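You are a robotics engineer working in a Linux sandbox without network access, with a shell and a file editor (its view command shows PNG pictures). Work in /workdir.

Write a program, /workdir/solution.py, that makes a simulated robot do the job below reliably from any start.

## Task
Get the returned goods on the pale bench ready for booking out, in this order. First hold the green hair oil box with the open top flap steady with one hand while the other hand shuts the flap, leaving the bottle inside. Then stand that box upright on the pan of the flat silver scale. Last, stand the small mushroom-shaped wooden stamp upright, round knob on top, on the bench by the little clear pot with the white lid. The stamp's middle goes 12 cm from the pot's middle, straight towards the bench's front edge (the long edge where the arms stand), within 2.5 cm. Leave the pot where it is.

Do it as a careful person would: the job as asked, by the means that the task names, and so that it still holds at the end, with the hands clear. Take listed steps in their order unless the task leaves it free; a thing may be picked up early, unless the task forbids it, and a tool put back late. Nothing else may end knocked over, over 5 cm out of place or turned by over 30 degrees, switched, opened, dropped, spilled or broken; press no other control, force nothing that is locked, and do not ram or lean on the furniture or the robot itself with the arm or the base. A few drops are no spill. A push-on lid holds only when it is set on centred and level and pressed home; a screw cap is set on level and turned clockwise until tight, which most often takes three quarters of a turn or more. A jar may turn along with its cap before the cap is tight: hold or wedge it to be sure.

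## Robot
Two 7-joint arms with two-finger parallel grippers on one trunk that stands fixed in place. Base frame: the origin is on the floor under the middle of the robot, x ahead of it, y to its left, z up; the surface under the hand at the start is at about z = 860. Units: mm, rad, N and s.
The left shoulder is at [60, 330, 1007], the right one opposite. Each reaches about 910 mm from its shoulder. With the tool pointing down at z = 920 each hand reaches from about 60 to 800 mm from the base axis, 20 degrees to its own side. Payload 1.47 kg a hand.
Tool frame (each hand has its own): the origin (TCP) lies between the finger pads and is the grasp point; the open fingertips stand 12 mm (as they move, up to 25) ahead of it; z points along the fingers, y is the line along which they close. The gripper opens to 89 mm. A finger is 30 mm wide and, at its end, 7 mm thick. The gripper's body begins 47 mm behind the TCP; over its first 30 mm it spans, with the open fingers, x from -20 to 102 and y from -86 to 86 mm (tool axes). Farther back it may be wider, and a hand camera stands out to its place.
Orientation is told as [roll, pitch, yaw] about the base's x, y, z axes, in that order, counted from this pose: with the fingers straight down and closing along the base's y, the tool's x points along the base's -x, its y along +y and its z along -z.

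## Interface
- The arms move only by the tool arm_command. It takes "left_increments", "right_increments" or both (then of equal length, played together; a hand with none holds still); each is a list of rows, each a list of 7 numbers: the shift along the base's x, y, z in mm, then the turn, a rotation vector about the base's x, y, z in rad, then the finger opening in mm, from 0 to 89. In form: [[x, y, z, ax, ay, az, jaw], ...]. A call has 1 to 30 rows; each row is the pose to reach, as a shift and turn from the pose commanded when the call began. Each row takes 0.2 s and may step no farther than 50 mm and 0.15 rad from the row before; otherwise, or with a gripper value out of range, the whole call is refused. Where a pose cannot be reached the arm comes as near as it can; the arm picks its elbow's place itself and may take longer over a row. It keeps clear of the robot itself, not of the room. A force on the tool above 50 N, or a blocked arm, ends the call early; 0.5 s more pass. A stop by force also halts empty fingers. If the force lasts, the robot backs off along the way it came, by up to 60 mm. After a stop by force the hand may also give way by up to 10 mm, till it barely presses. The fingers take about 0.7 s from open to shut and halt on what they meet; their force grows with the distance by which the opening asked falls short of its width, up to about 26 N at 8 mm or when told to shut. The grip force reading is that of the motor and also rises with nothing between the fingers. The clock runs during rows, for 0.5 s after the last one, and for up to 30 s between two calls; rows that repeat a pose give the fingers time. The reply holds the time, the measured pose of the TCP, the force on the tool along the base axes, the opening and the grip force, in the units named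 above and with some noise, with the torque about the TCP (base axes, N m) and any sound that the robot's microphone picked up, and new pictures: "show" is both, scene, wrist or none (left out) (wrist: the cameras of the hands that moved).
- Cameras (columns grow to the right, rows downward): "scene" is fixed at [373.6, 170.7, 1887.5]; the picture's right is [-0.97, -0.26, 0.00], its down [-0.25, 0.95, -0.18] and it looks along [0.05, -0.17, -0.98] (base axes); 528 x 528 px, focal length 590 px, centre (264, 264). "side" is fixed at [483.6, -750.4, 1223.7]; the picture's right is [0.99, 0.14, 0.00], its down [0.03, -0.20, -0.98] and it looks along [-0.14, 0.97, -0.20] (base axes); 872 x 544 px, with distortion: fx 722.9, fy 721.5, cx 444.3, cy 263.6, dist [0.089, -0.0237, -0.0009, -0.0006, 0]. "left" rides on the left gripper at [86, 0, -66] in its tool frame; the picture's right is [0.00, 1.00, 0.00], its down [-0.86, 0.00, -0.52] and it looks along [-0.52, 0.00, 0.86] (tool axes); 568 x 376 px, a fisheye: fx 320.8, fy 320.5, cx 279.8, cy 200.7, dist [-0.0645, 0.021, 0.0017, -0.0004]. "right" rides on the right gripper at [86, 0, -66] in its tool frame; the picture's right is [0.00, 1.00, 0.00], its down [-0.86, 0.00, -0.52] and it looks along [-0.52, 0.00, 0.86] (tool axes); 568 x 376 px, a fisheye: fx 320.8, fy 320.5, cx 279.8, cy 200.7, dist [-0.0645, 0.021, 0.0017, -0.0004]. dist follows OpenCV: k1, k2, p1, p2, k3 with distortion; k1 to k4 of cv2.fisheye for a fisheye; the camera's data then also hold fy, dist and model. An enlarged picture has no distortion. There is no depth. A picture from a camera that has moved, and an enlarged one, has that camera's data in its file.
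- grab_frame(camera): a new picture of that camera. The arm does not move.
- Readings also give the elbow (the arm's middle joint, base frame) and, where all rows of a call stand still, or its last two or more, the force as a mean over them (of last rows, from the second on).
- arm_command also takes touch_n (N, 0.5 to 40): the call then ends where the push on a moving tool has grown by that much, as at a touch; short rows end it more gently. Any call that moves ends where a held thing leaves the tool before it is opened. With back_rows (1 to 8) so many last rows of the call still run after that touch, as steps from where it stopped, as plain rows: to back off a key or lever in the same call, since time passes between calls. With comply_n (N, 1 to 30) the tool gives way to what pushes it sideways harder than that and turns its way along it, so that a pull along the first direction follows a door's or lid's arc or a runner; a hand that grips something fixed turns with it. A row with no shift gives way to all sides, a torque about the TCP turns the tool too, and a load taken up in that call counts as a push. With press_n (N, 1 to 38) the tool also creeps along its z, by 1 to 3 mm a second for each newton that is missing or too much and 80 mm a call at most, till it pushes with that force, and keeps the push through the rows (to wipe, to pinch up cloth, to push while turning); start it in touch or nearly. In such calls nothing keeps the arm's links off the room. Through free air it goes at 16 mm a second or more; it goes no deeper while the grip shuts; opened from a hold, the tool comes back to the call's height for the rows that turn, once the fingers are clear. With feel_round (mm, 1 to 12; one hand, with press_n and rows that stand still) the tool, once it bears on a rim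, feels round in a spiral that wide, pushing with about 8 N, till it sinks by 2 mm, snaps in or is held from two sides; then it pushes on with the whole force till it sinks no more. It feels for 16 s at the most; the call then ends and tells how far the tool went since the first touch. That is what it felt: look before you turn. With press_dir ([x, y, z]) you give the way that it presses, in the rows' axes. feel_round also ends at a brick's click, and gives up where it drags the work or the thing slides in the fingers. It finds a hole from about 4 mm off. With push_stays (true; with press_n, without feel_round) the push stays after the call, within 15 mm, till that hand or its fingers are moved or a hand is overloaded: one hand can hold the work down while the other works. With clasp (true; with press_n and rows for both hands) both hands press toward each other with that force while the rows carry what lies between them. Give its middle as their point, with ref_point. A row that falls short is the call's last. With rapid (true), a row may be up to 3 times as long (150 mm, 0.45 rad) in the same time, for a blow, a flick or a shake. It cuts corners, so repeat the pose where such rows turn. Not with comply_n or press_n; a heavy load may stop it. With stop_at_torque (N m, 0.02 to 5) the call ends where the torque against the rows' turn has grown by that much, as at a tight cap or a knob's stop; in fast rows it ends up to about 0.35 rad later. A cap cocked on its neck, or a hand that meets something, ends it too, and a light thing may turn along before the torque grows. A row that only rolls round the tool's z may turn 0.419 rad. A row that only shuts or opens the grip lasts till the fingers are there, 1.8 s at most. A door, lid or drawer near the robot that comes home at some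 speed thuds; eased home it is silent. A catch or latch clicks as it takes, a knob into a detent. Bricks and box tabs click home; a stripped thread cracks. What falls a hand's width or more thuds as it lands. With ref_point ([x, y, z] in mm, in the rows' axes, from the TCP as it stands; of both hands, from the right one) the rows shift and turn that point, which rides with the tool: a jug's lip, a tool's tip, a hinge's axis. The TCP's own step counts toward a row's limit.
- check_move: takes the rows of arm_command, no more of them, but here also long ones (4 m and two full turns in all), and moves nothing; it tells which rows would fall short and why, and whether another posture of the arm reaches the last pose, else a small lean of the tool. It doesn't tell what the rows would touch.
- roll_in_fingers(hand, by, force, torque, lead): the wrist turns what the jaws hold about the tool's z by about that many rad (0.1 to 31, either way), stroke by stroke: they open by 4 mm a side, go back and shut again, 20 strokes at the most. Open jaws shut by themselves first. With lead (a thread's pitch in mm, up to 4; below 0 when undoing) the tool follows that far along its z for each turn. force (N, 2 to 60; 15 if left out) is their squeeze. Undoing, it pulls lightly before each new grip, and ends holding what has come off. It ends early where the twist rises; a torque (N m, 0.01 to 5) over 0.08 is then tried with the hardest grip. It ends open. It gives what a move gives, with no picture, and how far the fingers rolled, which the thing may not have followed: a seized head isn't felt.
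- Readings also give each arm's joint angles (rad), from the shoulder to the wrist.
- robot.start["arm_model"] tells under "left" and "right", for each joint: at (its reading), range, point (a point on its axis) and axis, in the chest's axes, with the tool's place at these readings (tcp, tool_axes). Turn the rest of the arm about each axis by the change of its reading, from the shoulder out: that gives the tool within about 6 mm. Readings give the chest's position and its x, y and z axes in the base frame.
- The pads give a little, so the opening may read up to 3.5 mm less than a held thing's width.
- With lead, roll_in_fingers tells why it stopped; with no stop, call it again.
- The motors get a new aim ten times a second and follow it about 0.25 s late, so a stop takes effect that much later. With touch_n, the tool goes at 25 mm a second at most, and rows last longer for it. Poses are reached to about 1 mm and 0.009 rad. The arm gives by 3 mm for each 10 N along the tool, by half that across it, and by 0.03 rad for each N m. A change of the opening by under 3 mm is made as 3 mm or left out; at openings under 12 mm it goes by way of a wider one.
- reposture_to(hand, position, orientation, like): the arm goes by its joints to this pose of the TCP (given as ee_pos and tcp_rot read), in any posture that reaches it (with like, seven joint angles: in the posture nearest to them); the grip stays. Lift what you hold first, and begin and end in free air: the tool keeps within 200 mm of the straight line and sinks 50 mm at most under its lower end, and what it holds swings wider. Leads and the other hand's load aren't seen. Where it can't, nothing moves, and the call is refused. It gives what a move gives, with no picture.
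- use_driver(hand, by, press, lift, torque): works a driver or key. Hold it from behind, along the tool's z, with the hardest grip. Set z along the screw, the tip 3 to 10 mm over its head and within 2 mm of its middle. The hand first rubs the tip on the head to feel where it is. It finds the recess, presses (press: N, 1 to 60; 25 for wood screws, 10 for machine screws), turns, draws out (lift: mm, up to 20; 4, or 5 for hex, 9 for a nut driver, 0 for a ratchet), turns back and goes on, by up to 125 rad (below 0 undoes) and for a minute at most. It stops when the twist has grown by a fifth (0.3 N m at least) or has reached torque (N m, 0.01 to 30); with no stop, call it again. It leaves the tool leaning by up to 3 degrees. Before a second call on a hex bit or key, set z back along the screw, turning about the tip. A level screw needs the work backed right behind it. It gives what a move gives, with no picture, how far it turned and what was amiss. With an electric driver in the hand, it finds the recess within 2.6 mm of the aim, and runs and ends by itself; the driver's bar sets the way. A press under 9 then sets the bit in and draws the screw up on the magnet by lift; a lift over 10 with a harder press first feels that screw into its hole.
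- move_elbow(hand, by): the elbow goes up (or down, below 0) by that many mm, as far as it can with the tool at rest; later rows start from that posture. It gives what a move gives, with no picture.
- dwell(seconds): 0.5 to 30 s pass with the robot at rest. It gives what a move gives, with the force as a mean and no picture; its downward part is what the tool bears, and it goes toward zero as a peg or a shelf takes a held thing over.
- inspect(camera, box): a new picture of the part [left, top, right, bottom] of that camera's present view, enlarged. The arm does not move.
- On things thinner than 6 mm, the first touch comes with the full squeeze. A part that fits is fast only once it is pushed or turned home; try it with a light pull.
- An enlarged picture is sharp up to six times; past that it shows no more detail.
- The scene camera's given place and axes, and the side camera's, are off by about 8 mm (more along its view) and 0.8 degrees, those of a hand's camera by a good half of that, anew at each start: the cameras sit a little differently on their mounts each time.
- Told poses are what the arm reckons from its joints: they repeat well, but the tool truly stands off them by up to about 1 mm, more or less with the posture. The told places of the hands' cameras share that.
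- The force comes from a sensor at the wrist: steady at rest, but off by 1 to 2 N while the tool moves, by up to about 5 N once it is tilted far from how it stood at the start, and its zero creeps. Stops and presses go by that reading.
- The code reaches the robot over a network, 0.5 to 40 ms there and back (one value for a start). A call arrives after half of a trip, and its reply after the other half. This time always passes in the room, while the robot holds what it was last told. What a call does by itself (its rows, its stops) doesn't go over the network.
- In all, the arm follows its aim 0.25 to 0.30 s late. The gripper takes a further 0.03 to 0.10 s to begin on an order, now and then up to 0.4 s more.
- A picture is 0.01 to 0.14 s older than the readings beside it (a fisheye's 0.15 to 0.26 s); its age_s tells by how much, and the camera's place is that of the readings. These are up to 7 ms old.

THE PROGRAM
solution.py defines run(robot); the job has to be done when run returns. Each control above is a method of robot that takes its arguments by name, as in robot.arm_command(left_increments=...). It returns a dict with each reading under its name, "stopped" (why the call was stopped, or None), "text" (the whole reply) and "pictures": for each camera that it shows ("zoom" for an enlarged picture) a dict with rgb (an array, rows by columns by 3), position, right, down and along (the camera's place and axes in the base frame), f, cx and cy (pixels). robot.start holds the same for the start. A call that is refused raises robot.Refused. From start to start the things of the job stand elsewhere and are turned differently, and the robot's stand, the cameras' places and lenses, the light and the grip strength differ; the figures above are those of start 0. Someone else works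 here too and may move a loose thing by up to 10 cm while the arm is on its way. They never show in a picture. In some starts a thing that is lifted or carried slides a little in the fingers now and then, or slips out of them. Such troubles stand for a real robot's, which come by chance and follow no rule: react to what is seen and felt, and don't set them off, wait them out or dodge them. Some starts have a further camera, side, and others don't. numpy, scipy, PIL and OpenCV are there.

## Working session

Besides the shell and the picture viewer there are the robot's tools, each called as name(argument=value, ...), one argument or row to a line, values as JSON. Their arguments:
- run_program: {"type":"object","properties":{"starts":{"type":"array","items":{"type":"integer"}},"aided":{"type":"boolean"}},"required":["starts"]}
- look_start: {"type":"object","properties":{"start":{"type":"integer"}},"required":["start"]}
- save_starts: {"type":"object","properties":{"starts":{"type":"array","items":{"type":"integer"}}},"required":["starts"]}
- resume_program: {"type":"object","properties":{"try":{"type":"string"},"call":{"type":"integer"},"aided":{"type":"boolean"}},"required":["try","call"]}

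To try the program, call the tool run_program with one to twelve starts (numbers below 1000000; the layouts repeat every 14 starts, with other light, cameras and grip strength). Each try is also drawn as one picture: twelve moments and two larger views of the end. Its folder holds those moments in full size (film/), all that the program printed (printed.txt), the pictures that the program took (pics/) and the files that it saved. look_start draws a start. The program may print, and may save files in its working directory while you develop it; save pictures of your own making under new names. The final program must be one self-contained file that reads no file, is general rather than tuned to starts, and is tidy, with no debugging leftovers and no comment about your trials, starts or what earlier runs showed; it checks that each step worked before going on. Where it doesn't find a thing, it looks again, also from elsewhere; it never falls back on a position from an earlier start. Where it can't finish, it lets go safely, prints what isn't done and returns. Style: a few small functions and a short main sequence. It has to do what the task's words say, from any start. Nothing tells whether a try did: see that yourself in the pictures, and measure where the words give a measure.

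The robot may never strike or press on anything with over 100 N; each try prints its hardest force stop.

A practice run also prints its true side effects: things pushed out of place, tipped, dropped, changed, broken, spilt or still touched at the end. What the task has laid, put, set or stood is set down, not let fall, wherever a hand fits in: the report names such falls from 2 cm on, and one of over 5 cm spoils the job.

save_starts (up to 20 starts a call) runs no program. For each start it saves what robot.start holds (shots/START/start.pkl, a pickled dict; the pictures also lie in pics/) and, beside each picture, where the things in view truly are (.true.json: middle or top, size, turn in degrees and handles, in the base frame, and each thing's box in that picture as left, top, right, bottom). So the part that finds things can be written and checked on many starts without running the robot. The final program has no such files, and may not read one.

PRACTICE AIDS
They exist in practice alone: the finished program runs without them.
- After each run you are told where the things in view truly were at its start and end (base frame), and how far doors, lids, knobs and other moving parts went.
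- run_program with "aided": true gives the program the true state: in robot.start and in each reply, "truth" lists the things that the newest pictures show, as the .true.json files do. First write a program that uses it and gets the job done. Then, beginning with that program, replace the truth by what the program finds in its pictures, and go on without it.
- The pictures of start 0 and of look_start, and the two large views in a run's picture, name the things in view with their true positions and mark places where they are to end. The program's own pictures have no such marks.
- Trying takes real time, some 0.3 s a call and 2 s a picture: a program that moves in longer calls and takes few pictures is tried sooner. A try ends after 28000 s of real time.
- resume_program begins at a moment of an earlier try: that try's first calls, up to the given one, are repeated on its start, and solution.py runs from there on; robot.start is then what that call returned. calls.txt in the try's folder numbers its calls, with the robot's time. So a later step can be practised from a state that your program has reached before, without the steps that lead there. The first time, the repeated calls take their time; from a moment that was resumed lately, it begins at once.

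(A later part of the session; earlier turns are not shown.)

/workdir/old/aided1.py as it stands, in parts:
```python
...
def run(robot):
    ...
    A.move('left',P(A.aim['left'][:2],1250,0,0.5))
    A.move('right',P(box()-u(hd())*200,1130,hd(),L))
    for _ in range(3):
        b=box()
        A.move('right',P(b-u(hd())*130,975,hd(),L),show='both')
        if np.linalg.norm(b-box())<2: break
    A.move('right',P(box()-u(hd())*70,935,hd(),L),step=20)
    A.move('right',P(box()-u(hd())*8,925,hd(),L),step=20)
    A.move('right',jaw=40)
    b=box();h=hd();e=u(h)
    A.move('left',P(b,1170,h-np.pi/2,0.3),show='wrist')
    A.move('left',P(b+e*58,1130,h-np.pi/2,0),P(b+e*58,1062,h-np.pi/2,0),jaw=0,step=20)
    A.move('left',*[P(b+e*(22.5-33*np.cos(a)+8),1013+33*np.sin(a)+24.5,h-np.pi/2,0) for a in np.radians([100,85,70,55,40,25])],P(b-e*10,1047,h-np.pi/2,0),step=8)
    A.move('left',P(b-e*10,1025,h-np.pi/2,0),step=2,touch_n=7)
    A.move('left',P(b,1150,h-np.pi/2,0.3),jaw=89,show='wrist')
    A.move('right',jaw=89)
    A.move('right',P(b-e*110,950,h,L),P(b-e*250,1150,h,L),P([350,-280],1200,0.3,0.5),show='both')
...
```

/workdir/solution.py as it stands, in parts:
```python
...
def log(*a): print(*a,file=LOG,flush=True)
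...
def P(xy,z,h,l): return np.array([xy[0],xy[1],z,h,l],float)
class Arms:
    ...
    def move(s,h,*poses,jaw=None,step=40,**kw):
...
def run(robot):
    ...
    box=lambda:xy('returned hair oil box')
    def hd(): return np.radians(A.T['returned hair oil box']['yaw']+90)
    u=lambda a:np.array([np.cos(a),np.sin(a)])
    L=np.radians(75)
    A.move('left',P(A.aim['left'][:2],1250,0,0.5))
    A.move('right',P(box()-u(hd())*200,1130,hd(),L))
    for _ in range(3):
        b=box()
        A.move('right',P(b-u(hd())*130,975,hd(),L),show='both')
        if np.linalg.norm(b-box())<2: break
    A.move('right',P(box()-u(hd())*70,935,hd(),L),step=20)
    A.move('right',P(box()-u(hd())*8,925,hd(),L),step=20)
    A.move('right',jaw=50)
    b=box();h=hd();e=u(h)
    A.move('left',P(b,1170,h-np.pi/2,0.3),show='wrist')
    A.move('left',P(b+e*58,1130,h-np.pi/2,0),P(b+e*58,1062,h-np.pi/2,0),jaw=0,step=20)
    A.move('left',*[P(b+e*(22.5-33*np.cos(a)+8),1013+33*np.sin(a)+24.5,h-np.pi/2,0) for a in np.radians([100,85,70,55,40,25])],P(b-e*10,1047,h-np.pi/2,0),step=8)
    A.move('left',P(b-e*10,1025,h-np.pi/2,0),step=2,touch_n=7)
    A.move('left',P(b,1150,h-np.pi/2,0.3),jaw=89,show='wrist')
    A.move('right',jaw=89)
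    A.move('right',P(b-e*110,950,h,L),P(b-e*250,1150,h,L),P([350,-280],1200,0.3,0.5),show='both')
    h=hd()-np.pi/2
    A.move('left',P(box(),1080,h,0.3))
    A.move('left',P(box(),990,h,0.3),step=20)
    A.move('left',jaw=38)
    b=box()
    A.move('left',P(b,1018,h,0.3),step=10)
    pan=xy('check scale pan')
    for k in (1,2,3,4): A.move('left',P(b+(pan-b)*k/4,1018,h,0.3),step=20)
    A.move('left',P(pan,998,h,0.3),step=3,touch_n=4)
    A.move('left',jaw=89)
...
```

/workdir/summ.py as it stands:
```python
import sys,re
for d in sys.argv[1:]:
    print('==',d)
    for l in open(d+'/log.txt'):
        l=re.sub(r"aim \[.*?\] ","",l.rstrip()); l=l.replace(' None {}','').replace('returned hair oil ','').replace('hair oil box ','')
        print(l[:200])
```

```bash
cd /workdir; for i in 110 112; do python3 summ.py runs/006_start$i | grep -v "flap\|scale" | sed 's/ q \[[^]]*\]//' | sed -n '15,38p' | cut -c1-150; done; echo; for d in runs/004* runs/006*; do echo $d $(grep "rubber stamp" $d/log.txt | grep -o "[0-9.]*\], [-0-9.]*, [0-9]*" | awk -F'[],]' '{printf "%d/%d ",$1,$4}'); done
```

```text
right 31.1 at [349.8, -280.3, 1200.4] F [0.0, 0.2, 0.3] w 88.9 0.1
left 32.1 at [459.0, 99.8, 1079.9] F [0.5, -1.0, 0.1] w 88.9 0.0
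left 33.6 at [459.3, 99.9, 989.5] F [-0.2, -0.4, 0.0] w 88.9 0.1
left 34.8 at [459.0, 99.7, 989.4] F [-0.3, -1.0, 0.6] w 43.9 11.7
left 36.0 at [459.7, 99.5, 1019.1] F [-0.3, -1.0, 0.7] w 44.6 13.8
      * box ([458.0, 99.0, 936.0], 1.0, 0, None)
left 37.3 at [506.9, 137.2, 1019.4] F [-0.9, -1.5, 2.5] w 44.6 12.6
      * box ([503.0, 137.0, 937.0], 1.0, 2, None)
left 39.3 at [553.6, 171.4, 1021.7] F [-1.2, -5.8, 5.6] w 47.5 20.9
      * box ([533.0, 159.0, 943.0], 0.0, 20, None)
left 40.6 at [599.9, 211.2, 1016.5] F [-0.4, -3.8, -0.4] w 49.0 20.4
      * box ([561.0, 196.0, 945.0], 1.0, 37, None)
left 42.0 at [648.2, 250.6, 1017.3] F [-0.1, -1.3, -0.8] w 47.2 20.5
      * box ([599.0, 242.0, 952.0], 2.0, 47, None)
left 43.2 at [648.4, 250.3, 1015.3] F [0.2, -1.2, -1.2] w 47.2 20.1 stopped in row 4 (left hand): the force on the tool changed by as much as was aske
      * box ([599.0, 242.0, 951.0], 3.0, 48, None)
left 44.9 at [647.9, 250.4, 1016.0] F [0.2, -0.7, -0.2] w 88.9 0.0
      * box ([632.0, 245.0, 906.0], -14.0, 90, None)
left 46.5 at [647.4, 249.7, 1151.4] F [0.6, -0.6, -0.1] w 88.9 0.0
left 49.5 at [350.5, 279.9, 1201.5] F [0.2, -1.0, -0.2] w 88.9 0.0
right 52.8 at [681.2, 87.1, 1099.7] F [-0.3, 0.4, -0.6] w 88.9 0.1
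right 54.2 at [673.1, 80.3, 1000.1] F [-0.1, -0.2, 0.0] w 69.8 0.0
right 55.8 at [714.7, 109.4, 921.0] F [-0.1, 0.1, -0.2] w 69.8 0.1
right 56.9 at [713.7, 108.5, 921.6] F [-0.4, -0.1, 0.2] w 30.2 20.5
left 32.5 at [409.7, 100.4, 1080.5] F [0.3, -0.1, 0.3] w 88.8 0.1
left 34.0 at [410.3, 99.4, 990.0] F [0.6, -0.1, 0.4] w 88.8 0.0
left 35.7 at [410.3, 99.6, 990.1] F [0.5, 0.0, 0.1] w 44.1 17.2
left 36.9 at [409.9, 99.9, 1017.9] F [0.6, -0.3, -2.0] w 44.1 16.4
      * box ([410.0, 99.0, 961.0], 0.0, 1, None)
left 38.2 at [457.2, 137.4, 1018.1] F [0.7, -0.2, -2.2] w 44.1 16.8
      * box ([457.0, 137.0, 961.0], 0.0, 1, None)
left 39.7 at [503.9, 175.0, 1017.3] F [0.3, -0.3, -2.1] w 44.1 17.0
      * box ([504.0, 175.0, 960.0], 0.0, 1, None)
left 41.0 at [551.1, 212.6, 1018.2] F [0.1, -0.3, -1.8] w 44.1 16.9
      * box ([551.0, 212.0, 961.0], 0.0, 1, None)
left 42.4 at [598.4, 250.2, 1018.1] F [0.3, -0.3, -2.1] w 44.1 17.0
      * box ([599.0, 250.0, 961.0], 0.0, 1, None)
left 43.9 at [598.0, 250.2, 1011.1] F [0.6, -0.2, -2.0] w 44.1 16.4 stopped in row 5 (left hand): the force on the tool changed by as much as was aske
      * box ([598.0, 250.0, 954.0], 0.0, 1, None)
left 45.1 at [598.2, 250.3, 1012.0] F [0.6, 0.3, 0.1] w 88.8 0.6
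      * box ([597.0, 272.0, 954.0], 0.0, 1, None)
left 46.5 at [597.3, 249.6, 1149.2] F [0.7, 0.1, -0.4] w 88.8 0.1
      * box ([597.0, 273.0, 954.0], 0.0, 0, None)
left 48.4 at [349.5, 279.9, 1198.8] F [1.0, -0.1, -0.7] w 88.8 0.1
right 51.5 at [630.9, 12.3, 1100.8] F [0.3, -1.0, 0.9] w 88.8 0.1
right 52.8 at [621.2, 9.2, 999.3] F [0.1, 0.2, 0.1] w 69.9 0.1
right 54.5 at [664.2, 34.6, 920.0] F [0.2, -0.1, 0.1] w 69.9 0.0
right 56.0 at [664.0, 35.0, 920.5] F [0.3, -0.1, 0.1] w 30.9 28.0

runs/004_start1 899/0 927/0 927/0 927/0 927/0 927/0 899/0
runs/004_start2 926/0 926/0 926/0 926/0 927/0 899/0
runs/004_start3 926/0 926/0 926/0 926/0 926/0 899/0
runs/004_start4 927/0 927/0 926/0 928/0 928/3 901/3 899/0
runs/004_start5 899/0 928/0 927/0 927/0 927/0 927/0 928/4 901/4 899/0
runs/004_start9 900/1 929/1 928/1 928/1 928/0 928/0 929/0 929/0 899/0
runs/006_start106 927/0 927/0 927/0 927/0 927/0 899/0 899/0
runs/006_start107 899/0 928/0 928/0 928/0 928/0 927/0 928/0 928/0 899/0
runs/006_start108 899/0 927/0 927/0 928/0 928/0 928/0 899/0
runs/006_start109 899/0 927/0 927/0 928/1 928/1 928/1 899/0
runs/006_start110 899/0 926/0 926/0 926/0 927/0 927/0 927/0 899/0 899/0
runs/006_start111 899/0 927/0 927/0 927/0 927/0 926/0 927/0 899/0
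runs/006_start112 927/0 927/0 927/2 927/2 927/2 900/1 899/0
runs/006_start113 927/0 927/0 927/0 927/0 927/0 899/0
```

```bash
cd /workdir; python3 - <<'E'
s=open('old/aided1.py').read().replace("A.move('right',jaw=40)","A.move('right',jaw=50)").replace(",show='both'","").replace(",show='wrist'","")
k=s.index("    h=hd()-np.pi/2\n")
s=s[:k]+"""    B=lambda:np.array(A.T['returned hair oil box']['centre'])
    for rep in range(2):
      for name,off,W in (('broad',np.pi/2,45),('narrow',np.pi,56)):
        for z in (990,980):
          for short in (7,10):
            hh=hd()-off
            if abs(hh-A.aim['left'][3])>0.5: A.move('left',P(box(),1090,A.aim['left'][3],0.),jaw=89); A.move('left',P(box(),1090,hh,0.))
            b=box(); A.move('left',P(b,z,hh,0.),step=20,jaw=89)
            n=A.move('left',jaw=W-short); w,g,f0=n['left_width'],n['left_grasp_force'],n['left_force'][2]
            n=A.move('left',P(b,z+15,hh,0.),step=10); dz=B()[2]-936; f1=n['left_force'][2]
            n=A.move('left',P(b+[0,-40],z+15,hh,0.),P(b,z+15,hh,0),step=20); dz2=B()[2]-936; w2=n['left_width']
            n=A.move('left',P(b,z-5,hh,0.),step=3,touch_n=4); b1=B(); f2=n['left_force'][2]
            A.move('left',jaw=89)
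            log('CYC',name,z,short,'w',w,w2,'g',g,'dz',dz,dz2,'f',f0,f1,f2,'release',B()-b1,A.T['returned hair oil box']['tilt'])
            if A.T['returned hair oil box']['tilt']>10: return
"""
open('solution.py','w').write(s)
E
```

```text
(no output)
```

run_program(
  starts=[110,112],
  aided=true,
)

```text
start 110: the program ran to its end; ended at 165 s after 115 calls; force stops 0; side effects: none; picture: runs/007_start110/film.png
truly, at the start (base frame, mm): returned hair oil box middle [460.0, 100.0, 936.0], turned 0.0 degrees; hair oil box flap middle [460.0, 126.0, 1037.0], turned to 100.0 degrees (shut 0.0, open 160.0); check scale pan top [648.0, 250.0, 878.0], turned -90.0 degrees; rubber stamp middle [715.0, 109.0, 899.0], turned -90.0 degrees; bench front strip top [420.0, -50.0, 860.0], turned -90.0 degrees; hair oil flask middle [460.0, 100.0, 933.0], turned 0.0 degrees; sample pot lid middle [600.0, -190.0, 897.0], turned -90.0 degrees; sample pot middle [600.0, -190.0, 880.0], turned -90.0 degrees; check scale tare button middle [544.0, 195.0, 879.0], slid to -0.0 (shut 0.0, open 2.0)
truly, at the end (base frame, mm): returned hair oil box middle [462.0, 96.0, 936.0], turned 1.0 degrees; hair oil box flap middle [462.0, 94.0, 1012.0], turned to -0.0 degrees (shut 0.0, open 160.0); check scale pan top [648.0, 250.0, 878.0], turned -90.0 degrees; rubber stamp middle [715.0, 109.0, 899.0], turned -90.0 degrees; bench front strip top [420.0, -50.0, 860.0], turned -90.0 degrees; hair oil flask middle [461.0, 96.0, 933.0], turned 1.0 degrees; check scale tare button middle [544.0, 195.0, 879.0], slid to -0.0 (shut 0.0, open 2.0); check scale middle [630.0, 250.0, 869.0], turned -90.0 degrees; sample pot lid middle [600.0, -190.0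, 897.0], turned -90.0 degrees; sample pot middle [600.0, -190.0, 880.0], turned -90.0 degrees; old yellow offer ticket middle [630.0, 420.0, 860.0], turned -102.0 degrees; green print key middle [815.0, 308.0, 933.0], slid to -0.0 (shut 0.0, open 4.0); return slip card middle [490.0, 500.0, 860.0], turned -90.0 degrees; ticket station power switch middle [814.0, 363.0, 932.0], turned to 8.0 degrees (shut -8.0, open 8.0)
truly, parts that move: hair oil box flap turns from 0 (shut) to 160 (open) degrees: 100 at the start, -0 to 100 on the way, -0 at the end; check scale tare button slides from 0 (shut) to 2 (open) mm: -0 at the start, -0 to -0 on the way, -0 at the end; green print key slides from 0 (shut) to 4 (open) mm: -0 at the start, -0 to -0 on the way, -0 at the end; ticket station power switch turns from -8 (shut) to 8 (open) degrees: 8 at the start, 8 to 8 on the way, 8 at the end

start 112: the program ran to its end; ended at 166 s after 115 calls; force stops 0; side effects: none; picture: runs/007_start112/film.png
truly, at the start (base frame, mm): returned hair oil box middle [410.0, 100.0, 936.0], turned 0.0 degrees; hair oil box flap middle [410.0, 126.0, 1037.0], turned to 100.0 degrees (shut 0.0, open 160.0); check scale pan top [598.0, 250.0, 878.0], turned -90.0 degrees; rubber stamp middle [664.0, 35.0, 899.0], turned -90.0 degrees; bench front strip top [370.0, -50.0, 860.0], turned -90.0 degrees; hair oil flask middle [410.0, 100.0, 933.0], turned 0.0 degrees; check scale tare button middle [494.0, 195.0, 879.0], slid to -0.0 (shut 0.0, open 2.0); sample pot lid middle [550.0, -190.0, 897.0], turned -90.0 degrees; sample pot middle [550.0, -190.0, 880.0], turned -90.0 degrees; check scale middle [580.0, 250.0, 869.0], turned -90.0 degrees
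truly, at the end (base frame, mm): returned hair oil box middle [400.0, 87.0, 936.0], turned 0.0 degrees; hair oil box flap middle [400.0, 86.0, 1019.0], turned to 17.2 degrees (shut 0.0, open 160.0); check scale pan top [598.0, 250.0, 878.0], turned -90.0 degrees; rubber stamp middle [664.0, 35.0, 899.0], turned -90.0 degrees; bench front strip top [370.0, -50.0, 860.0], turned -90.0 degrees; hair oil flask middle [400.0, 85.0, 933.0], turned -1.0 degrees; check scale tare button middle [494.0, 195.0, 879.0], slid to -0.0 (shut 0.0, open 2.0); check scale middle [580.0, 250.0, 869.0], turned -90.0 degrees; sample pot lid middle [550.0, -190.0, 897.0], turned -90.0 degrees; sample pot middle [550.0, -190.0, 880.0], turned -90.0 degrees; old yellow offer ticket middle [580.0, 420.0, 860.0], turned -102.0 degrees; green print key middle [765.0, 308.0, 933.0], slid to -0.0 (shut 0.0, open 4.0); return slip card middle [440.0, 500.0, 860.0], turned -90.0 degrees; ticket station power switch middle [764.0, 363.0, 932.0], turned to 8.0 degrees (shut -8.0, open 8.0)
truly, parts that move: hair oil box flap turns from 0 (shut) to 160 (open) degrees: 100 at the start, -0 to 100 on the way, 17.2 at the end; check scale tare button slides from 0 (shut) to 2 (open) mm: -0 at the start, -0 to -0 on the way, -0 at the end; green print key slides from 0 (shut) to 4 (open) mm: -0 at the start, -0 to -0 on the way, -0 at the end; ticket station power switch turns from -8 (shut) to 8 (open) degrees: 8 at the start, 8 to 8 on the way, 8 at the end
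```

```bash
cd /workdir; for i in 110 112; do grep "CYC\|'heard'" runs/007_start$i/log.txt | cut -c1-200; echo; done
```

```text
left 24.1 aim [459.17, 90.0, 1025.0, 0.02, 0.0] at [459.3, 89.9, 1037.2] F [-0.1, 0.3, 1.1] w 0.0 15.0 q [0.1, -0.0, 0.4, 1.9, 0.0, 1.3, 0.5] stopped in row 9 (left hand): the force on the tool change
CYC broad 990 7 w 44.3 44.3 g 11.2 dz 16.0 15.0 f 0.2 -1.8 -1.9 release [0. 0. 0.] 0
CYC broad 990 10 w 43.9 43.9 g 18.0 dz 15.0 10.0 f 1.9 -1.9 -1.5 release [0. 0. 0.] 0
CYC broad 980 7 w 44.6 44.6 g 12.9 dz 14.0 15.0 f 0.2 -2.0 1.0 release [0. 0. 0.] 0
CYC broad 980 10 w 44.6 44.6 g 19.8 dz 16.0 14.0 f 0.5 -1.9 -1.5 release [0. 0. 0.] 0
CYC narrow 990 7 w 54.7 55.1 g 12.1 dz 0.0 0.0 f 0.2 -0.3 -1.6 release [0. 0. 0.] 0
CYC narrow 990 10 w 54.7 54.7 g 17.3 dz 14.0 14.0 f 1.0 -1.8 -1.6 release [1. 0. 0.] 0
CYC narrow 980 7 w 56.2 56.2 g 13.1 dz 16.0 16.0 f 0.3 -1.7 -1.6 release [0. 0. 0.] 0
CYC narrow 980 10 w 56.2 56.2 g 19.2 dz 15.0 15.0 f 0.8 -1.7 -1.7 release [0. 0. 0.] 0
CYC broad 990 7 w 43.9 43.9 g 11.5 dz 15.0 15.0 f 0.6 -2.0 -1.6 release [0. 0. 0.] 0
CYC broad 990 10 w 43.9 43.9 g 17.0 dz 15.0 11.0 f 1.9 -1.9 -1.3 release [ 0. -1.  0.] 0
CYC broad 980 7 w 44.6 44.6 g 14.0 dz 15.0 15.0 f 0.3 -1.6 -1.6 release [0. 0. 0.] 0
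CYC broad 980 10 w 44.6 44.6 g 18.1 dz 15.0 15.0 f 0.4 -1.9 -1.4 release [0. 0. 0.] 0
CYC narrow 990 7 w 54.7 54.7 g 11.8 dz 15.0 14.0 f 0.7 -1.8 -1.6 release [1. 0. 0.] 0
CYC narrow 990 10 w 54.7 54.7 g 16.6 dz 15.0 14.0 f 2.5 -1.7 -1.3 release [0. 0. 0.] 0
CYC narrow 980 7 w 56.2 55.1 g 13.5 dz 1.0 0.0 f 0.4 0.5 0.5 release [0. 0. 0.] 0
CYC narrow 980 10 w 56.2 56.2 g 19.3 dz 15.0 15.0 f 0.9 -1.8 -1.7 release [0. 0. 0.] 0

left 24.4 aim [410.17, 90.0, 1025.0, 0.02, 0.0] at [409.9, 90.1, 1037.3] F [-0.4, 0.4, 0.9] w 0.0 22.3 q [0.1, -0.2, 0.5, 2.0, 0.1, 1.3, 0.5] stopped in row 8 (left hand): the force on the tool change
CYC broad 990 7 w 44.1 44.1 g 18.7 dz 15.0 15.0 f 0.0 -2.1 -1.9 release [0. 0. 0.] 0
CYC broad 990 10 w 42.8 43.3 g 25.8 dz 15.0 7.0 f 0.3 -2.3 -2.0 release [ 0. -5.  0.] 0
CYC broad 980 7 w 43.3 42.8 g 17.4 dz 0.0 0.0 f -0.1 -0.5 -2.1 release [0. 0. 0.] 0
CYC broad 980 10 w 43.7 43.7 g 27.8 dz 15.0 15.0 f -0.3 -2.5 -2.1 release [0. 0. 0.] 0
CYC narrow 990 7 w 54.8 55.2 g 16.4 dz 0.0 0.0 f 0.0 -0.4 -2.4 release [1. 0. 0.] 0
CYC narrow 990 10 w 53.5 54.0 g 26.0 dz 15.0 14.0 f 0.1 -2.4 -2.2 release [1. 0. 0.] 0
CYC narrow 980 7 w 63.2 63.2 g 26.4 dz 15.0 14.0 f -0.4 -2.5 -2.3 release [1. 0. 0.] 0
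CYC narrow 980 10 w 63.2 63.2 g 27.0 dz 15.0 14.0 f -0.5 -2.5 -2.4 release [1. 0. 0.] 0
CYC broad 990 7 w 42.8 43.7 g 15.8 dz 0.0 0.0 f -0.1 1.6 -2.3 release [0. 0. 0.] 0
CYC broad 990 10 w 42.0 42.0 g 25.8 dz 15.0 15.0 f -0.2 -2.5 -2.5 release [1. 0. 0.] 0
CYC broad 980 7 w 42.8 43.3 g 16.7 dz 15.0 15.0 f -0.4 -2.8 -2.5 release [0. 0. 0.] 0
CYC broad 980 10 w 43.3 43.3 g 27.7 dz 15.0 15.0 f -0.4 -2.6 -2.3 release [ 0. -1.  0.] 0
CYC narrow 990 7 w 54.0 54.0 g 15.4 dz 15.0 15.0 f -0.3 -2.4 -2.4 release [0. 0. 0.] 0
CYC narrow 990 10 w 53.1 53.1 g 26.0 dz 15.0 15.0 f 0.0 -2.3 -2.5 release [0. 0. 0.] 0
CYC narrow 980 7 w 61.9 61.9 g 26.4 dz 16.0 15.0 f -0.3 -2.6 -2.2 release [1. 0. 0.] 0
CYC narrow 980 10 w 61.5 53.1 g 27.1 dz 16.0 0.0 f -0.4 -2.7 -0.5 release [-12.  13.   0.] 0
```

```bash
cd /workdir; python3 - <<'E'
s=open('old/aided1.py').read().replace("A.move('right',jaw=40)","A.move('right',jaw=50)").replace(",show='both'","").replace(",show='wrist'","")
k=s.index("    A.move('right',jaw=89)\n")
s=s[:k]+"""    B=lambda:np.array(A.T['returned hair oil box']['centre'])
    def cyc(hand,name,z,hh,lean,W,short,back=0):
        b=box()-u(hh)*back; A.move(hand,P(b,z,hh,lean),step=20,jaw=W+20)
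        n=A.move(hand,jaw=W-short); w,g,f0=n[hand+'_width'],n[hand+'_grasp_force'],n[hand+'_force'][2]
        dz=[];ev=[]
        for p in ([P(b,z+30,hh,lean)],[P(b+[0,-40],z+30,hh,lean)],[P(b+[0,-80],z+30,hh,lean)],[P(b,z+30,hh,lean)]):
            n=A.move(hand,*p,step=15); dz.append((int(B()[2]-936),A.T['returned hair oil box']['tilt']))
            if n['stopped'] or n.get('heard'): ev.append((n['stopped'],n.get('heard')))
            if dz[-1][0]<3: break
        else:
            n=A.move(hand,P(b,z-5,hh,lean),step=3,touch_n=4)
        b1=B(); w2=n[hand+'_width']
        A.move(hand,jaw=W+20)
        log('CYC',name,z,short,'w',w,w2,'g',g,'dz',*['%d/%d'%d for d in dz],'rel',(B()-b1).astype(int),A.T['returned hair oil box']['tilt'],A.T['hair oil box flap']['now'],ev)
        return A.T['returned hair oil box']['tilt']<10 and A.T['hair oil box flap']['now']<5
    A.move('left',P([350,280],1200,0,0.3),show='both')
    for rep in range(7):
        for short in (7,10):
            if not cyc('right','side',925,hd(),L,56,short,8): return
    b=box()
    A.move('right',P(b-e*110,950,h,L),P(b-e*250,1150,h,L),P([350,-280],1200,0.3,0.5),show='both')
    for name,off,W,z in (('broad',np.pi/2,45,985),('narrow',np.pi,56,990)):
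        A.move('left',P(box(),1090,A.aim['left'][3],0.),jaw=89); A.move('left',P(box(),1090,hd()-off,0.))
        for rep in range(6):
            for short in (7,10):
                if not cyc('left',name,z,hd()-off,0,W,short): return
"""
open('solution.py','w').write(s)
E
```

```text
(no output)
```

run_program(
  starts=[110,112,113],
  aided=true,
)

```text
start 110: the program ran to its end; ended at 424 s after 299 calls; force stops 0; side effects: none; picture: runs/008_start110/film.png
truly, at the start (base frame, mm): returned hair oil box middle [460.0, 100.0, 936.0], turned 0.0 degrees; hair oil box flap middle [460.0, 126.0, 1037.0], turned to 100.0 degrees (shut 0.0, open 160.0); check scale pan top [648.0, 250.0, 878.0], turned -90.0 degrees; rubber stamp middle [715.0, 109.0, 899.0], turned -90.0 degrees; bench front strip top [420.0, -50.0, 860.0], turned -90.0 degrees; hair oil flask middle [460.0, 100.0, 933.0], turned 0.0 degrees; sample pot lid middle [600.0, -190.0, 897.0], turned -90.0 degrees; sample pot middle [600.0, -190.0, 880.0], turned -90.0 degrees; check scale tare button middle [544.0, 195.0, 879.0], slid to -0.0 (shut 0.0, open 2.0)
truly, at the end (base frame, mm): returned hair oil box middle [461.0, 63.0, 936.0], turned 3.0 degrees; hair oil box flap middle [461.0, 61.0, 1012.0], turned to -0.0 degrees (shut 0.0, open 160.0); check scale pan top [648.0, 250.0, 878.0], turned -90.0 degrees; rubber stamp middle [715.0, 109.0, 899.0], turned -90.0 degrees; bench front strip top [420.0, -50.0, 860.0], turned -90.0 degrees; hair oil flask middle [463.0, 61.0, 933.0], turned -1.0 degrees; check scale tare button middle [544.0, 195.0, 879.0], slid to -0.0 (shut 0.0, open 2.0); check scale middle [630.0, 250.0, 869.0], turned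 -90.0 degrees; sample pot lid middle [600.0, -190.0, 897.0], turned -90.0 degrees; sample pot middle [600.0, -190.0, 880.0], turned -90.0 degrees; old yellow offer ticket middle [630.0, 420.0, 860.0], turned -102.0 degrees; green print key middle [815.0, 308.0, 933.0], slid to -0.0 (shut 0.0, open 4.0)
truly, parts that move: hair oil box flap turns from 0 (shut) to 160 (open) degrees: 100 at the start, -0 to 100 on the way, -0 at the end; check scale tare button slides from 0 (shut) to 2 (open) mm: -0 at the start, -0 to -0 on the way, -0 at the end; green print key slides from 0 (shut) to 4 (open) mm: -0 at the start, -0 to -0 on the way, -0 at the end; ticket station power switch turns from -8 (shut) to 8 (open) degrees: 8 at the start, 8 to 8 on the way, 8 at the end

start 112: the program ran to its end; ended at 218 s after 147 calls; force stops 0; side effects: returned oil flap is still touched; picture: runs/008_start112/film.png
truly, at the start (base frame, mm): returned hair oil box middle [410.0, 100.0, 936.0], turned 0.0 degrees; hair oil box flap middle [410.0, 126.0, 1037.0], turned to 100.0 degrees (shut 0.0, open 160.0); check scale pan top [598.0, 250.0, 878.0], turned -90.0 degrees; rubber stamp middle [664.0, 35.0, 899.0], turned -90.0 degrees; bench front strip top [370.0, -50.0, 860.0], turned -90.0 degrees; hair oil flask middle [410.0, 100.0, 933.0], turned 0.0 degrees; check scale tare button middle [494.0, 195.0, 879.0], slid to -0.0 (shut 0.0, open 2.0); sample pot lid middle [550.0, -190.0, 897.0], turned -90.0 degrees; sample pot middle [550.0, -190.0, 880.0], turned -90.0 degrees; check scale middle [580.0, 250.0, 869.0], turned -90.0 degrees
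truly, at the end (base frame, mm): returned hair oil box middle [409.0, 118.0, 936.0], turned 2.0 degrees; hair oil box flap middle [409.0, 120.0, 1025.0], turned to 32.4 degrees (shut 0.0, open 160.0); check scale pan top [598.0, 250.0, 878.0], turned -90.0 degrees; rubber stamp middle [664.0, 35.0, 899.0], turned -90.0 degrees; bench front strip top [370.0, -50.0, 860.0], turned -90.0 degrees; hair oil flask middle [410.0, 118.0, 933.0], turned 5.0 degrees; check scale tare button middle [494.0, 195.0, 879.0], slid to -0.0 (shut 0.0, open 2.0); check scale middle [580.0, 250.0, 869.0], turned -90.0 degrees; sample pot lid middle [550.0, -190.0, 897.0], turned -90.0 degrees; sample pot middle [550.0, -190.0, 880.0], turned -90.0 degrees; old yellow offer ticket middle [580.0, 420.0, 860.0], turned -102.0 degrees; return slip card middle [440.0, 500.0, 860.0], turned -90.0 degrees; green print key middle [765.0, 308.0, 933.0], slid to -0.0 (shut 0.0, open 4.0); ticket station power switch middle [764.0, 363.0, 932.0], turned to 8.0 degrees (shut -8.0, open 8.0)
truly, parts that move: hair oil box flap turns from 0 (shut) to 160 (open) degrees: 100 at the start, -0 to 100 on the way, 32.4 at the end; check scale tare button slides from 0 (shut) to 2 (open) mm: -0 at the start, -0 to -0 on the way, -0 at the end; green print key slides from 0 (shut) to 4 (open) mm: -0 at the start, -0 to -0 on the way, -0 at the end; ticket station power switch turns from -8 (shut) to 8 (open) degrees: 8 at the start, 8 to 8 on the way, 8 at the end

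start 113: the program ran to its end; ended at 482 s after 321 calls; force stops 0; side effects: none; picture: runs/008_start113/film.png
truly, at the start (base frame, mm): returned hair oil box middle [460.0, 100.0, 936.0], turned 0.0 degrees; hair oil box flap middle [460.0, 126.0, 1037.0], turned to 100.0 degrees (shut 0.0, open 160.0); check scale pan top [648.0, 250.0, 878.0], turned -90.0 degrees; rubber stamp middle [625.0, 116.0, 899.0], turned -90.0 degrees; bench front strip top [420.0, -50.0, 860.0], turned -90.0 degrees; hair oil flask middle [460.0, 100.0, 933.0], turned 0.0 degrees; sample pot lid middle [600.0, -190.0, 897.0], turned -90.0 degrees; sample pot middle [600.0, -190.0, 880.0], turned -90.0 degrees; check scale tare button middle [544.0, 195.0, 879.0], slid to -0.0 (shut 0.0, open 2.0)
truly, at the end (base frame, mm): returned hair oil box middle [460.0, 106.0, 936.0], turned 5.0 degrees; hair oil box flap middle [460.0, 104.0, 1012.0], turned to -0.0 degrees (shut 0.0, open 160.0); check scale pan top [648.0, 250.0, 878.0], turned -90.0 degrees; rubber stamp middle [625.0, 116.0, 899.0], turned -90.0 degrees; bench front strip top [420.0, -50.0, 860.0], turned -90.0 degrees; hair oil flask middle [460.0, 107.0, 933.0], turned 3.0 degrees; check scale tare button middle [544.0, 195.0, 879.0], slid to -0.0 (shut 0.0, open 2.0); check scale middle [630.0, 250.0, 869.0], turned -90.0 degrees; sample pot lid middle [600.0, -190.0, 897.0], turned -90.0 degrees; sample pot middle [600.0, -190.0, 880.0], turned -90.0 degrees; old yellow offer ticket middle [630.0, 420.0, 860.0], turned -102.0 degrees; green print key middle [815.0, 308.0, 933.0], slid to -0.0 (shut 0.0, open 4.0); return slip card middle [490.0, 500.0, 860.0], turned -90.0 degrees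; ticket station power switch middle [814.0, 363.0, 932.0], turned to 8.0 degrees (shut -8.0, open 8.0)
truly, parts that move: hair oil box flap turns from 0 (shut) to 160 (open) degrees: 100 at the start, -0 to 100 on the way, -0 at the end; check scale tare button slides from 0 (shut) to 2 (open) mm: -0 at the start, -0 to -0 on the way, -0 at the end; green print key slides from 0 (shut) to 4 (open) mm: -0 at the start, -0 to -0 on the way, -0 at the end; ticket station power switch turns from -8 (shut) to 8 (open) degrees: 8 at the start, 8 to 8 on the way, 8 at the end
```

```bash
cd /workdir; for i in 110 112 113; do grep "CYC" runs/008_start$i/log.txt | cut -c5-260 | sed 's/rel \[0 0 0\] 0 -*0.0 \[\]//'; echo; done
```

```text
side 925 7 w 56.2 56.2 g 12.2 dz 30/0 30/0 31/0 30/0 
side 925 10 w 56.2 56.2 g 18.9 dz 31/0 30/0 30/0 30/0 
side 925 7 w 56.2 56.2 g 13.1 dz 30/0 30/0 30/0 30/0 
side 925 10 w 55.4 54.4 g 17.8 dz 3/10 3/13 3/20 3/8 rel [ 0 10 -2] 0 -0.0 []
side 925 7 w 55.4 55.4 g 12.6 dz 30/0 30/0 30/0 30/0 
side 925 10 w 55.4 55.4 g 18.2 dz 29/0 30/0 30/0 30/0 
side 925 7 w 55.4 55.4 g 12.9 dz 29/0 30/0 30/0 30/0 
side 925 10 w 55.4 55.4 g 18.7 dz 0/0 
side 925 7 w 56.2 56.2 g 13.2 dz 0/1 rel [0 2 0] 0 -0.0 []
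side 925 10 w 56.2 56.2 g 18.4 dz 29/0 30/0 30/0 30/0 
side 925 7 w 55.4 55.4 g 12.9 dz 29/0 30/0 30/0 30/0 
side 925 10 w 55.4 55.4 g 17.9 dz 30/0 30/0 30/0 29/0 rel [-1  0  0] 0 -0.0 []
side 925 7 w 55.4 55.4 g 11.4 dz 29/0 30/0 29/0 29/0 
side 925 10 w 56.2 56.2 g 18.9 dz 31/0 31/0 30/0 30/0 
broad 985 7 w 44.3 44.3 g 11.9 dz 29/0 31/0 30/0 30/0 
broad 985 10 w 43.9 43.9 g 18.4 dz 30/0 30/0 30/0 29/0 
broad 985 7 w 43.9 43.9 g 10.9 dz 29/1 30/1 29/1 30/1 
broad 985 10 w 43.9 43.9 g 16.2 dz 30/0 30/0 31/0 30/0 rel [0 1 0] 0 -0.0 []
broad 985 7 w 43.9 44.3 g 11.3 dz 0/0 rel [ 0 -1  0] 0 -0.0 []
broad 985 10 w 43.9 43.9 g 18.7 dz 30/0 30/0 30/0 30/0 rel [1 0 0] 0 -0.0 []
broad 985 7 w 43.9 43.9 g 11.6 dz 29/0 30/0 25/0 25/0 
broad 985 10 w 43.9 43.9 g 18.5 dz 29/0 30/0 30/0 30/0 rel [1 0 0] 0 -0.0 []
broad 985 7 w 43.9 43.9 g 11.7 dz 29/0 29/0 30/0 29/0 
broad 985 10 w 43.9 43.6 g 18.2 dz 30/0 30/0 29/0 25/0 rel [-1  0  0] 0 -0.0 []
broad 985 7 w 43.9 45.7 g 11.3 dz 30/0 30/0 1/3 rel [-1  4 -1] 0 0.0 []
broad 985 10 w 44.6 44.3 g 19.4 dz 30/0 30/0 29/0 29/0 rel [1 0 0] 0 -0.0 []
narrow 990 7 w 54.7 55.4 g 11.2 dz 0/0 
narrow 990 10 w 54.4 54.4 g 16.8 dz 30/0 30/0 29/0 30/0 
narrow 990 7 w 54.7 55.4 g 11.4 dz 0/0 
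narrow 990 10 w 54.4 54.4 g 16.6 dz 30/0 31/0 30/0 30/0 
narrow 990 7 w 54.7 54.7 g 11.3 dz 30/0 30/0 30/0 30/0 
narrow 990 10 w 54.4 55.4 g 16.2 dz 5/2 5/2 5/2 5/2 rel [ 0  2 -1] 0 -0.0 []
narrow 990 7 w 54.7 54.7 g 11.4 dz 30/0 29/0 30/0 30/0 
narrow 990 10 w 54.4 54.4 g 16.2 dz 31/0 31/0 31/0 31/0 
narrow 990 7 w 54.7 54.7 g 11.3 dz 30/0 30/0 30/0 30/0 rel [1 0 0] 0 -0.0 []
narrow 990 10 w 54.4 54.4 g 16.1 dz 29/0 24/1 24/1 25/1 rel [11  1  0] 1 0.0 []
narrow 990 7 w 54.7 54.7 g 11.8 dz 29/0 30/0 29/0 29/0 
narrow 990 10 w 54.4 54.4 g 16.4 dz 30/0 30/0 30/0 31/0 

side 925 7 w 56.1 56.1 g 26.7 dz 30/0 30/0 30/0 30/0 
side 925 10 w 56.1 56.1 g 25.0 dz 30/0 30/0 29/0 30/0 
side 925 7 w 56.1 56.1 g 27.3 dz 29/0 29/0 30/0 29/0 rel [ 0  2 -1] 0 -0.0 []
side 925 10 w 56.1 56.1 g 25.3 dz 30/0 30/0 30/0 29/0 
side 925 7 w 56.1 56.1 g 27.6 dz 30/0 30/0 30/0 29/0 
side 925 10 w 56.1 56.1 g 25.2 dz 30/0 30/0 26/1 21/2 rel [ 0  2 -1] 0 -0.0 []
side 925 7 w 56.1 56.1 g 27.5 dz 30/0 30/0 30/0 29/0 
side 925 10 w 56.1 56.1 g 25.4 dz 29/0 30/0 29/0 25/1 rel [0 2 0] 0 -0.0 []
side 925 7 w 56.1 56.1 g 27.0 dz 30/0 30/0 30/0 27/1 rel [0 1 0] 0 -0.0 []
side 925 10 w 56.1 56.1 g 25.8 dz 2/7 rel [ 0 10 -2] 0 -0.0 []
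side 925 7 w 56.1 56.1 g 27.9 dz 27/1 27/1 28/1 27/1 rel [0 1 0] 0 -0.0 []
side 925 10 w 56.1 56.1 g 25.6 dz 30/0 30/0 30/0 30/0 
side 925 7 w 56.1 55.6 g 22.8 dz 29/0 30/0 30/0 26/2 rel [ 0  3 -1] 0 -0.0 []
side 925 10 w 56.1 52.7 g 25.0 dz 3/10 3/11 3/14 3/6 rel [-1  8 -2] 0 -0.0 []
broad 985 7 w 44.1 44.1 g 16.9 dz 30/0 29/0 30/0 30/0 
broad 985 10 w 42.8 42.8 g 24.7 dz 29/0 30/0 29/0 29/0 rel [1 0 0] 0 -0.0 []
broad 985 7 w 42.8 42.8 g 15.8 dz 30/1 30/1 25/0 25/0 rel [ 1 -6  0] 0 32.4 []

side 925 7 w 56.1 56.1 g 22.0 dz 30/0 29/0 30/0 29/0 
side 925 10 w 56.1 56.1 g 25.2 dz 30/0 30/0 30/0 30/0 rel [0 1 0] 0 -0.0 []
side 925 7 w 56.1 56.1 g 21.9 dz 30/0 30/0 31/0 30/0 
side 925 10 w 56.1 56.1 g 24.7 dz 30/0 30/0 30/0 30/0 
side 925 7 w 56.1 56.1 g 21.9 dz 29/0 29/0 29/0 29/0 
side 925 10 w 56.1 56.1 g 24.4 dz 30/0 30/0 30/0 30/0 
side 925 7 w 56.1 56.1 g 20.2 dz 30/0 30/0 30/0 30/0 
side 925 10 w 56.1 56.1 g 25.3 dz 29/0 29/0 30/0 29/0 
side 925 7 w 55.2 55.2 g 16.3 dz 30/0 30/0 29/0 29/0 
side 925 10 w 56.1 56.1 g 24.6 dz 30/0 31/0 30/0 31/0 
side 925 7 w 55.5 55.2 g 16.8 dz 31/0 30/0 30/0 31/0 
side 925 10 w 56.1 55.5 g 23.3 dz 30/0 29/0 30/0 30/0 
side 925 7 w 55.2 55.2 g 16.4 dz 30/0 30/0 30/0 30/0 
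side 925 10 w 55.2 55.2 g 28.3 dz 29/0 29/0 29/0 29/0 
broad 985 7 w 44.1 44.7 g 16.0 dz 31/0 30/0 31/0 30/0 
broad 985 10 w 43.2 43.5 g 27.2 dz 29/0 30/0 30/0 30/0 rel [ 0 -1  0] 0 -0.0 []
broad 985 7 w 42.9 43.5 g 14.8 dz 29/0 29/0 29/0 29/0 rel [1 0 0] 0 -0.0 []
broad 985 10 w 43.2 43.2 g 28.0 dz 29/0 29/0 30/0 29/0 
broad 985 7 w 43.2 43.2 g 16.0 dz 30/0 30/0 30/0 30/0 
broad 985 10 w 43.2 43.2 g 27.6 dz 30/0 31/0 30/0 31/0 rel [ 0 -1  0] 0 -0.0 []
broad 985 7 w 42.3 42.9 g 12.6 dz 29/0 30/0 30/0 30/0 
broad 985 10 w 43.2 43.2 g 26.3 dz 30/0 29/0 30/0 30/0 
broad 985 7 w 43.2 43.2 g 13.9 dz 30/0 31/0 31/0 30/0 
broad 985 10 w 42.3 42.9 g 21.3 dz 30/0 30/0 30/0 31/0 
broad 985 7 w 42.9 42.9 g 13.4 dz 30/0 30/0 30/0 30/0 
broad 985 10 w 42.9 42.9 g 22.0 dz 30/0 30/0 30/0 30/0 
narrow 990 7 w 54.9 54.9 g 16.3 dz 30/0 30/0 29/0 30/0 
narrow 990 10 w 53.7 53.1 g 24.1 dz 29/0 30/0 29/0 29/0 
narrow 990 7 w 53.7 53.7 g 12.8 dz 29/0 30/0 30/0 30/0 
narrow 990 10 w 53.1 53.1 g 22.4 dz 30/0 29/0 29/0 30/0 
narrow 990 7 w 53.1 53.1 g 12.9 dz 29/0 29/0 29/0 30/0 
narrow 990 10 w 53.1 52.8 g 22.1 dz 30/0 29/0 30/0 30/0 
narrow 990 7 w 53.1 53.1 g 13.1 dz 29/0 30/0 29/0 30/0 rel [1 0 0] 0 -0.0 []
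narrow 990 10 w 53.1 52.8 g 21.8 dz 29/0 30/0 29/0 29/0 
narrow 990 7 w 53.1 53.1 g 12.8 dz 30/0 30/0 30/0 30/0 
narrow 990 10 w 53.1 53.1 g 21.4 dz 30/0 30/0 29/0 29/0 
narrow 990 7 w 53.1 53.1 g 13.1 dz 30/0 30/0 30/0 30/0 
narrow 990 10 w 53.1 53.1 g 21.8 dz 30/0 30/0 29/0 30/0 
```

```bash
cd /workdir; cat > mkexp.py <<'E'
import sys
s=open('old/aided1.py').read().replace("A.move('right',jaw=40)","A.move('right',jaw=50)").replace(",show='both'","").replace(",show='wrist'","")
k=s.index("    h=hd()-np.pi/2\n")
s=s[:k]+"""    B=lambda:np.array(A.T['returned hair oil box']['centre'])
    home=box()
    def cyc(hand,name,z,off,lean,W,short,back=0):
        hh=hd()-off; zt=np.array([*(u(hh)*np.sin(lean)),-np.cos(lean)])
        b=box()-u(hh)*back
        g0=P(b,z,hh,lean); pre=g0.copy(); pre[:3]-=zt*60
        A.move(hand,pre,step=30,jaw=W+25);A.move(hand,g0,step=20)
        n=A.move(hand,jaw=W-short); w,g=n[hand+'_width'],n[hand+'_grasp_force']
        dz=[];ev=[]; b2=home-u(hh)*back
        for p in ([P(b,z+25,hh,lean)],[P(b+[0,-100],z+25,hh,lean)],[P(b2,z+25,hh,lean)]):
            n=A.move(hand,*p,step=10); dz.append((int(B()[2]-936),A.T['returned hair oil box']['tilt']))
            if n['stopped'] or n.get('heard'): ev.append((n['stopped'],n.get('heard')))
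            if dz[-1][0]<3: break
        q=A.aim[hand].copy(); q[2]=z-5
        n=A.move(hand,q,step=3,touch_n=4)
        b1=B(); w2=n[hand+'_width']
        A.move(hand,jaw=W+25); b3=B()
        pre=A.aim[hand].copy(); pre[:3]-=zt*60; pre[2]=max(pre[2],z+60*np.cos(lean))
        A.move(hand,pre,step=20)
        log('CYC',name,'w',w,w2,'g',g,'dz',*['%d/%d'%d for d in dz],'rel',(b3-b1).astype(int),(B()-b3).astype(int),A.T['returned hair oil box']['tilt'],A.T['hair oil box flap']['now'],ev)
        if A.T['hair oil box flap']['now']>5:
            A.move(hand,P(box()-u(hd())*8,1100,hh,0),jaw=0);A.move(hand,P(box()-u(hd())*8,1025,hh,0),step=4,touch_n=7);A.move(hand,P(box(),1100,hh,0),jaw=89)
        return A.T['returned hair oil box']['tilt']<10
    for args in %s:
        hand=args[0]
        A.move(hand,P(box()-u(hd()-args[3])*150*np.sin(args[4]),1100,A.aim[hand][3],args[4]),jaw=89); A.move(hand,P(box()-u(hd()-args[3])*150*np.sin(args[4]),1100,hd()-args[3],args[4]))
        for rep in range(%s):
            if not cyc(*args): return
        A.move(hand,P(A.aim[hand][:2],1150,*A.aim[hand][3:]),P([350,280 if hand=='left' else -280],1200,0.,0.5))
"""
s=s.replace('in %s:','in '+sys.argv[1]+':').replace('range(%s)','range('+sys.argv[2]+')')
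open('solution.py','w').write(s)
E
cat > cyc.py <<'E'
import sys,re,collections
for d in sys.argv[1:]:
    G=collections.OrderedDict()
    for l in open(d+'/log.txt'):
        if l.startswith('CYC'): G.setdefault(l.split()[1],[]).append(l.strip())
    print('==',d)
    for k,L in G.items():
        print(k,len(L),'w',sorted(set(l.split()[3] for l in L)),'g',min(float(l.split()[6]) for l in L),max(float(l.split()[6]) for l in L))
        for l in L:
            dz=[int(a) for a,b in re.findall(r'(-?\d+)/(\d+)',l)]
            rel=[abs(int(v)) for m in re.findall(r'\[([-\d ]+)\]',l) for v in m.split()]
            if min(dz)<23 or max(rel)>2 or not re.search(r'0\.\d \[\]$',l): print('    ',l[l.index(' w '):][:170])
E
python3 mkexp.py "[('left','weak',987,np.pi/2,0,45,5,0),('left','corner',987,np.pi/2,0.5,45,7,16),('right','diag',985,0,0.8,56,7,2),('right','side',955,0,1.4,56,6,2)]" 22
```

```text
(no output)
```

run_program(
  starts=[110,112],
  aided=true,
)

```text
start 110: the program ran to its end; ended at 988 s after 614 calls; force stops 0; side effects: returned oil tipped; returned oil flask tipped; picture: runs/009_start110/film.png
truly, at the start (base frame, mm): returned hair oil box middle [460.0, 100.0, 936.0], turned 0.0 degrees; hair oil box flap middle [460.0, 126.0, 1037.0], turned to 100.0 degrees (shut 0.0, open 160.0); check scale pan top [648.0, 250.0, 878.0], turned -90.0 degrees; rubber stamp middle [715.0, 109.0, 899.0], turned -90.0 degrees; bench front strip top [420.0, -50.0, 860.0], turned -90.0 degrees; hair oil flask middle [460.0, 100.0, 933.0], turned 0.0 degrees; sample pot lid middle [600.0, -190.0, 897.0], turned -90.0 degrees; sample pot middle [600.0, -190.0, 880.0], turned -90.0 degrees; check scale tare button middle [544.0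, 195.0, 879.0], slid to -0.0 (shut 0.0, open 2.0)
truly, at the end (base frame, mm): returned hair oil box middle [459.0, -25.0, 882.0], turned 3.0 degrees; hair oil box flap middle [463.0, -111.0, 928.0], turned to 159.4 degrees (shut 0.0, open 160.0); check scale pan top [648.0, 250.0, 878.0], turned -90.0 degrees; rubber stamp middle [715.0, 109.0, 899.0], turned -90.0 degrees; bench front strip top [420.0, -50.0, 860.0], turned -90.0 degrees; hair oil flask middle [457.0, -23.0, 880.0], turned 3.0 degrees; sample pot lid middle [600.0, -190.0, 897.0], turned -90.0 degrees; sample pot middle [600.0, -190.0, 880.0], turned -90.0 degrees; check scale tare button middle [544.0, 195.0, 879.0], slid to -0.0 (shut 0.0, open 2.0); check scale middle [630.0, 250.0, 869.0], turned -90.0 degrees; return slip card middle [490.0, 500.0, 860.0], turned -90.0 degrees
truly, parts that move: hair oil box flap turns from 0 (shut) to 160 (open) degrees: 100 at the start, -0 to 159.4 on the way, 159.4 at the end; check scale tare button slides from 0 (shut) to 2 (open) mm: -0 at the start, -0 to -0 on the way, -0 at the end; green print key slides from 0 (shut) to 4 (open) mm: -0 at the start, -0 to -0 on the way, -0 at the end; ticket station power switch turns from -8 (shut) to 8 (open) degrees: 8 at the start, 8 to 8 on the way, 8 at the end

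start 112: the program ran to its end; ended at 930 s after 563 calls; force stops 0; side effects: returned oil tipped; returned oil flask tipped; picture: runs/009_start112/film.png
truly, at the start (base frame, mm): returned hair oil box middle [410.0, 100.0, 936.0], turned 0.0 degrees; hair oil box flap middle [410.0, 126.0, 1037.0], turned to 100.0 degrees (shut 0.0, open 160.0); check scale pan top [598.0, 250.0, 878.0], turned -90.0 degrees; rubber stamp middle [664.0, 35.0, 899.0], turned -90.0 degrees; bench front strip top [370.0, -50.0, 860.0], turned -90.0 degrees; hair oil flask middle [410.0, 100.0, 933.0], turned 0.0 degrees; check scale tare button middle [494.0, 195.0, 879.0], slid to -0.0 (shut 0.0, open 2.0); sample pot lid middle [550.0, -190.0, 897.0], turned -90.0 degrees; sample pot middle [550.0, -190.0, 880.0], turned -90.0 degrees; check scale middle [580.0, 250.0, 869.0], turned -90.0 degrees
truly, at the end (base frame, mm): returned hair oil box middle [411.0, -26.0, 882.0], turned 3.0 degrees; hair oil box flap middle [415.0, -117.0, 885.0], turned to 35.1 degrees (shut 0.0, open 160.0); check scale pan top [598.0, 250.0, 878.0], turned -90.0 degrees; rubber stamp middle [664.0, 35.0, 899.0], turned -90.0 degrees; bench front strip top [370.0, -50.0, 860.0], turned -90.0 degrees; hair oil flask middle [410.0, -25.0, 880.0], turned 4.0 degrees; sample pot lid middle [550.0, -190.0, 897.0], turned -90.0 degrees; sample pot middle [550.0, -190.0, 880.0], turned -90.0 degrees; check scale tare button middle [494.0, 195.0, 879.0], slid to -0.0 (shut 0.0, open 2.0); check scale middle [580.0, 250.0, 869.0], turned -90.0 degrees; return slip card middle [440.0, 500.0, 860.0], turned -90.0 degrees; old yellow offer ticket middle [580.0, 420.0,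 860.0], turned -102.0 degrees
truly, parts that move: hair oil box flap turns from 0 (shut) to 160 (open) degrees: 100 at the start, -0 to 100 on the way, 35.1 at the end; check scale tare button slides from 0 (shut) to 2 (open) mm: -0 at the start, -0 to -0 on the way, -0 at the end; green print key slides from 0 (shut) to 4 (open) mm: -0 at the start, -0 to -0 on the way, -0 at the end; ticket station power switch turns from -8 (shut) to 8 (open) degrees: 8 at the start, 8 to 8 on the way, 8 at the end
```

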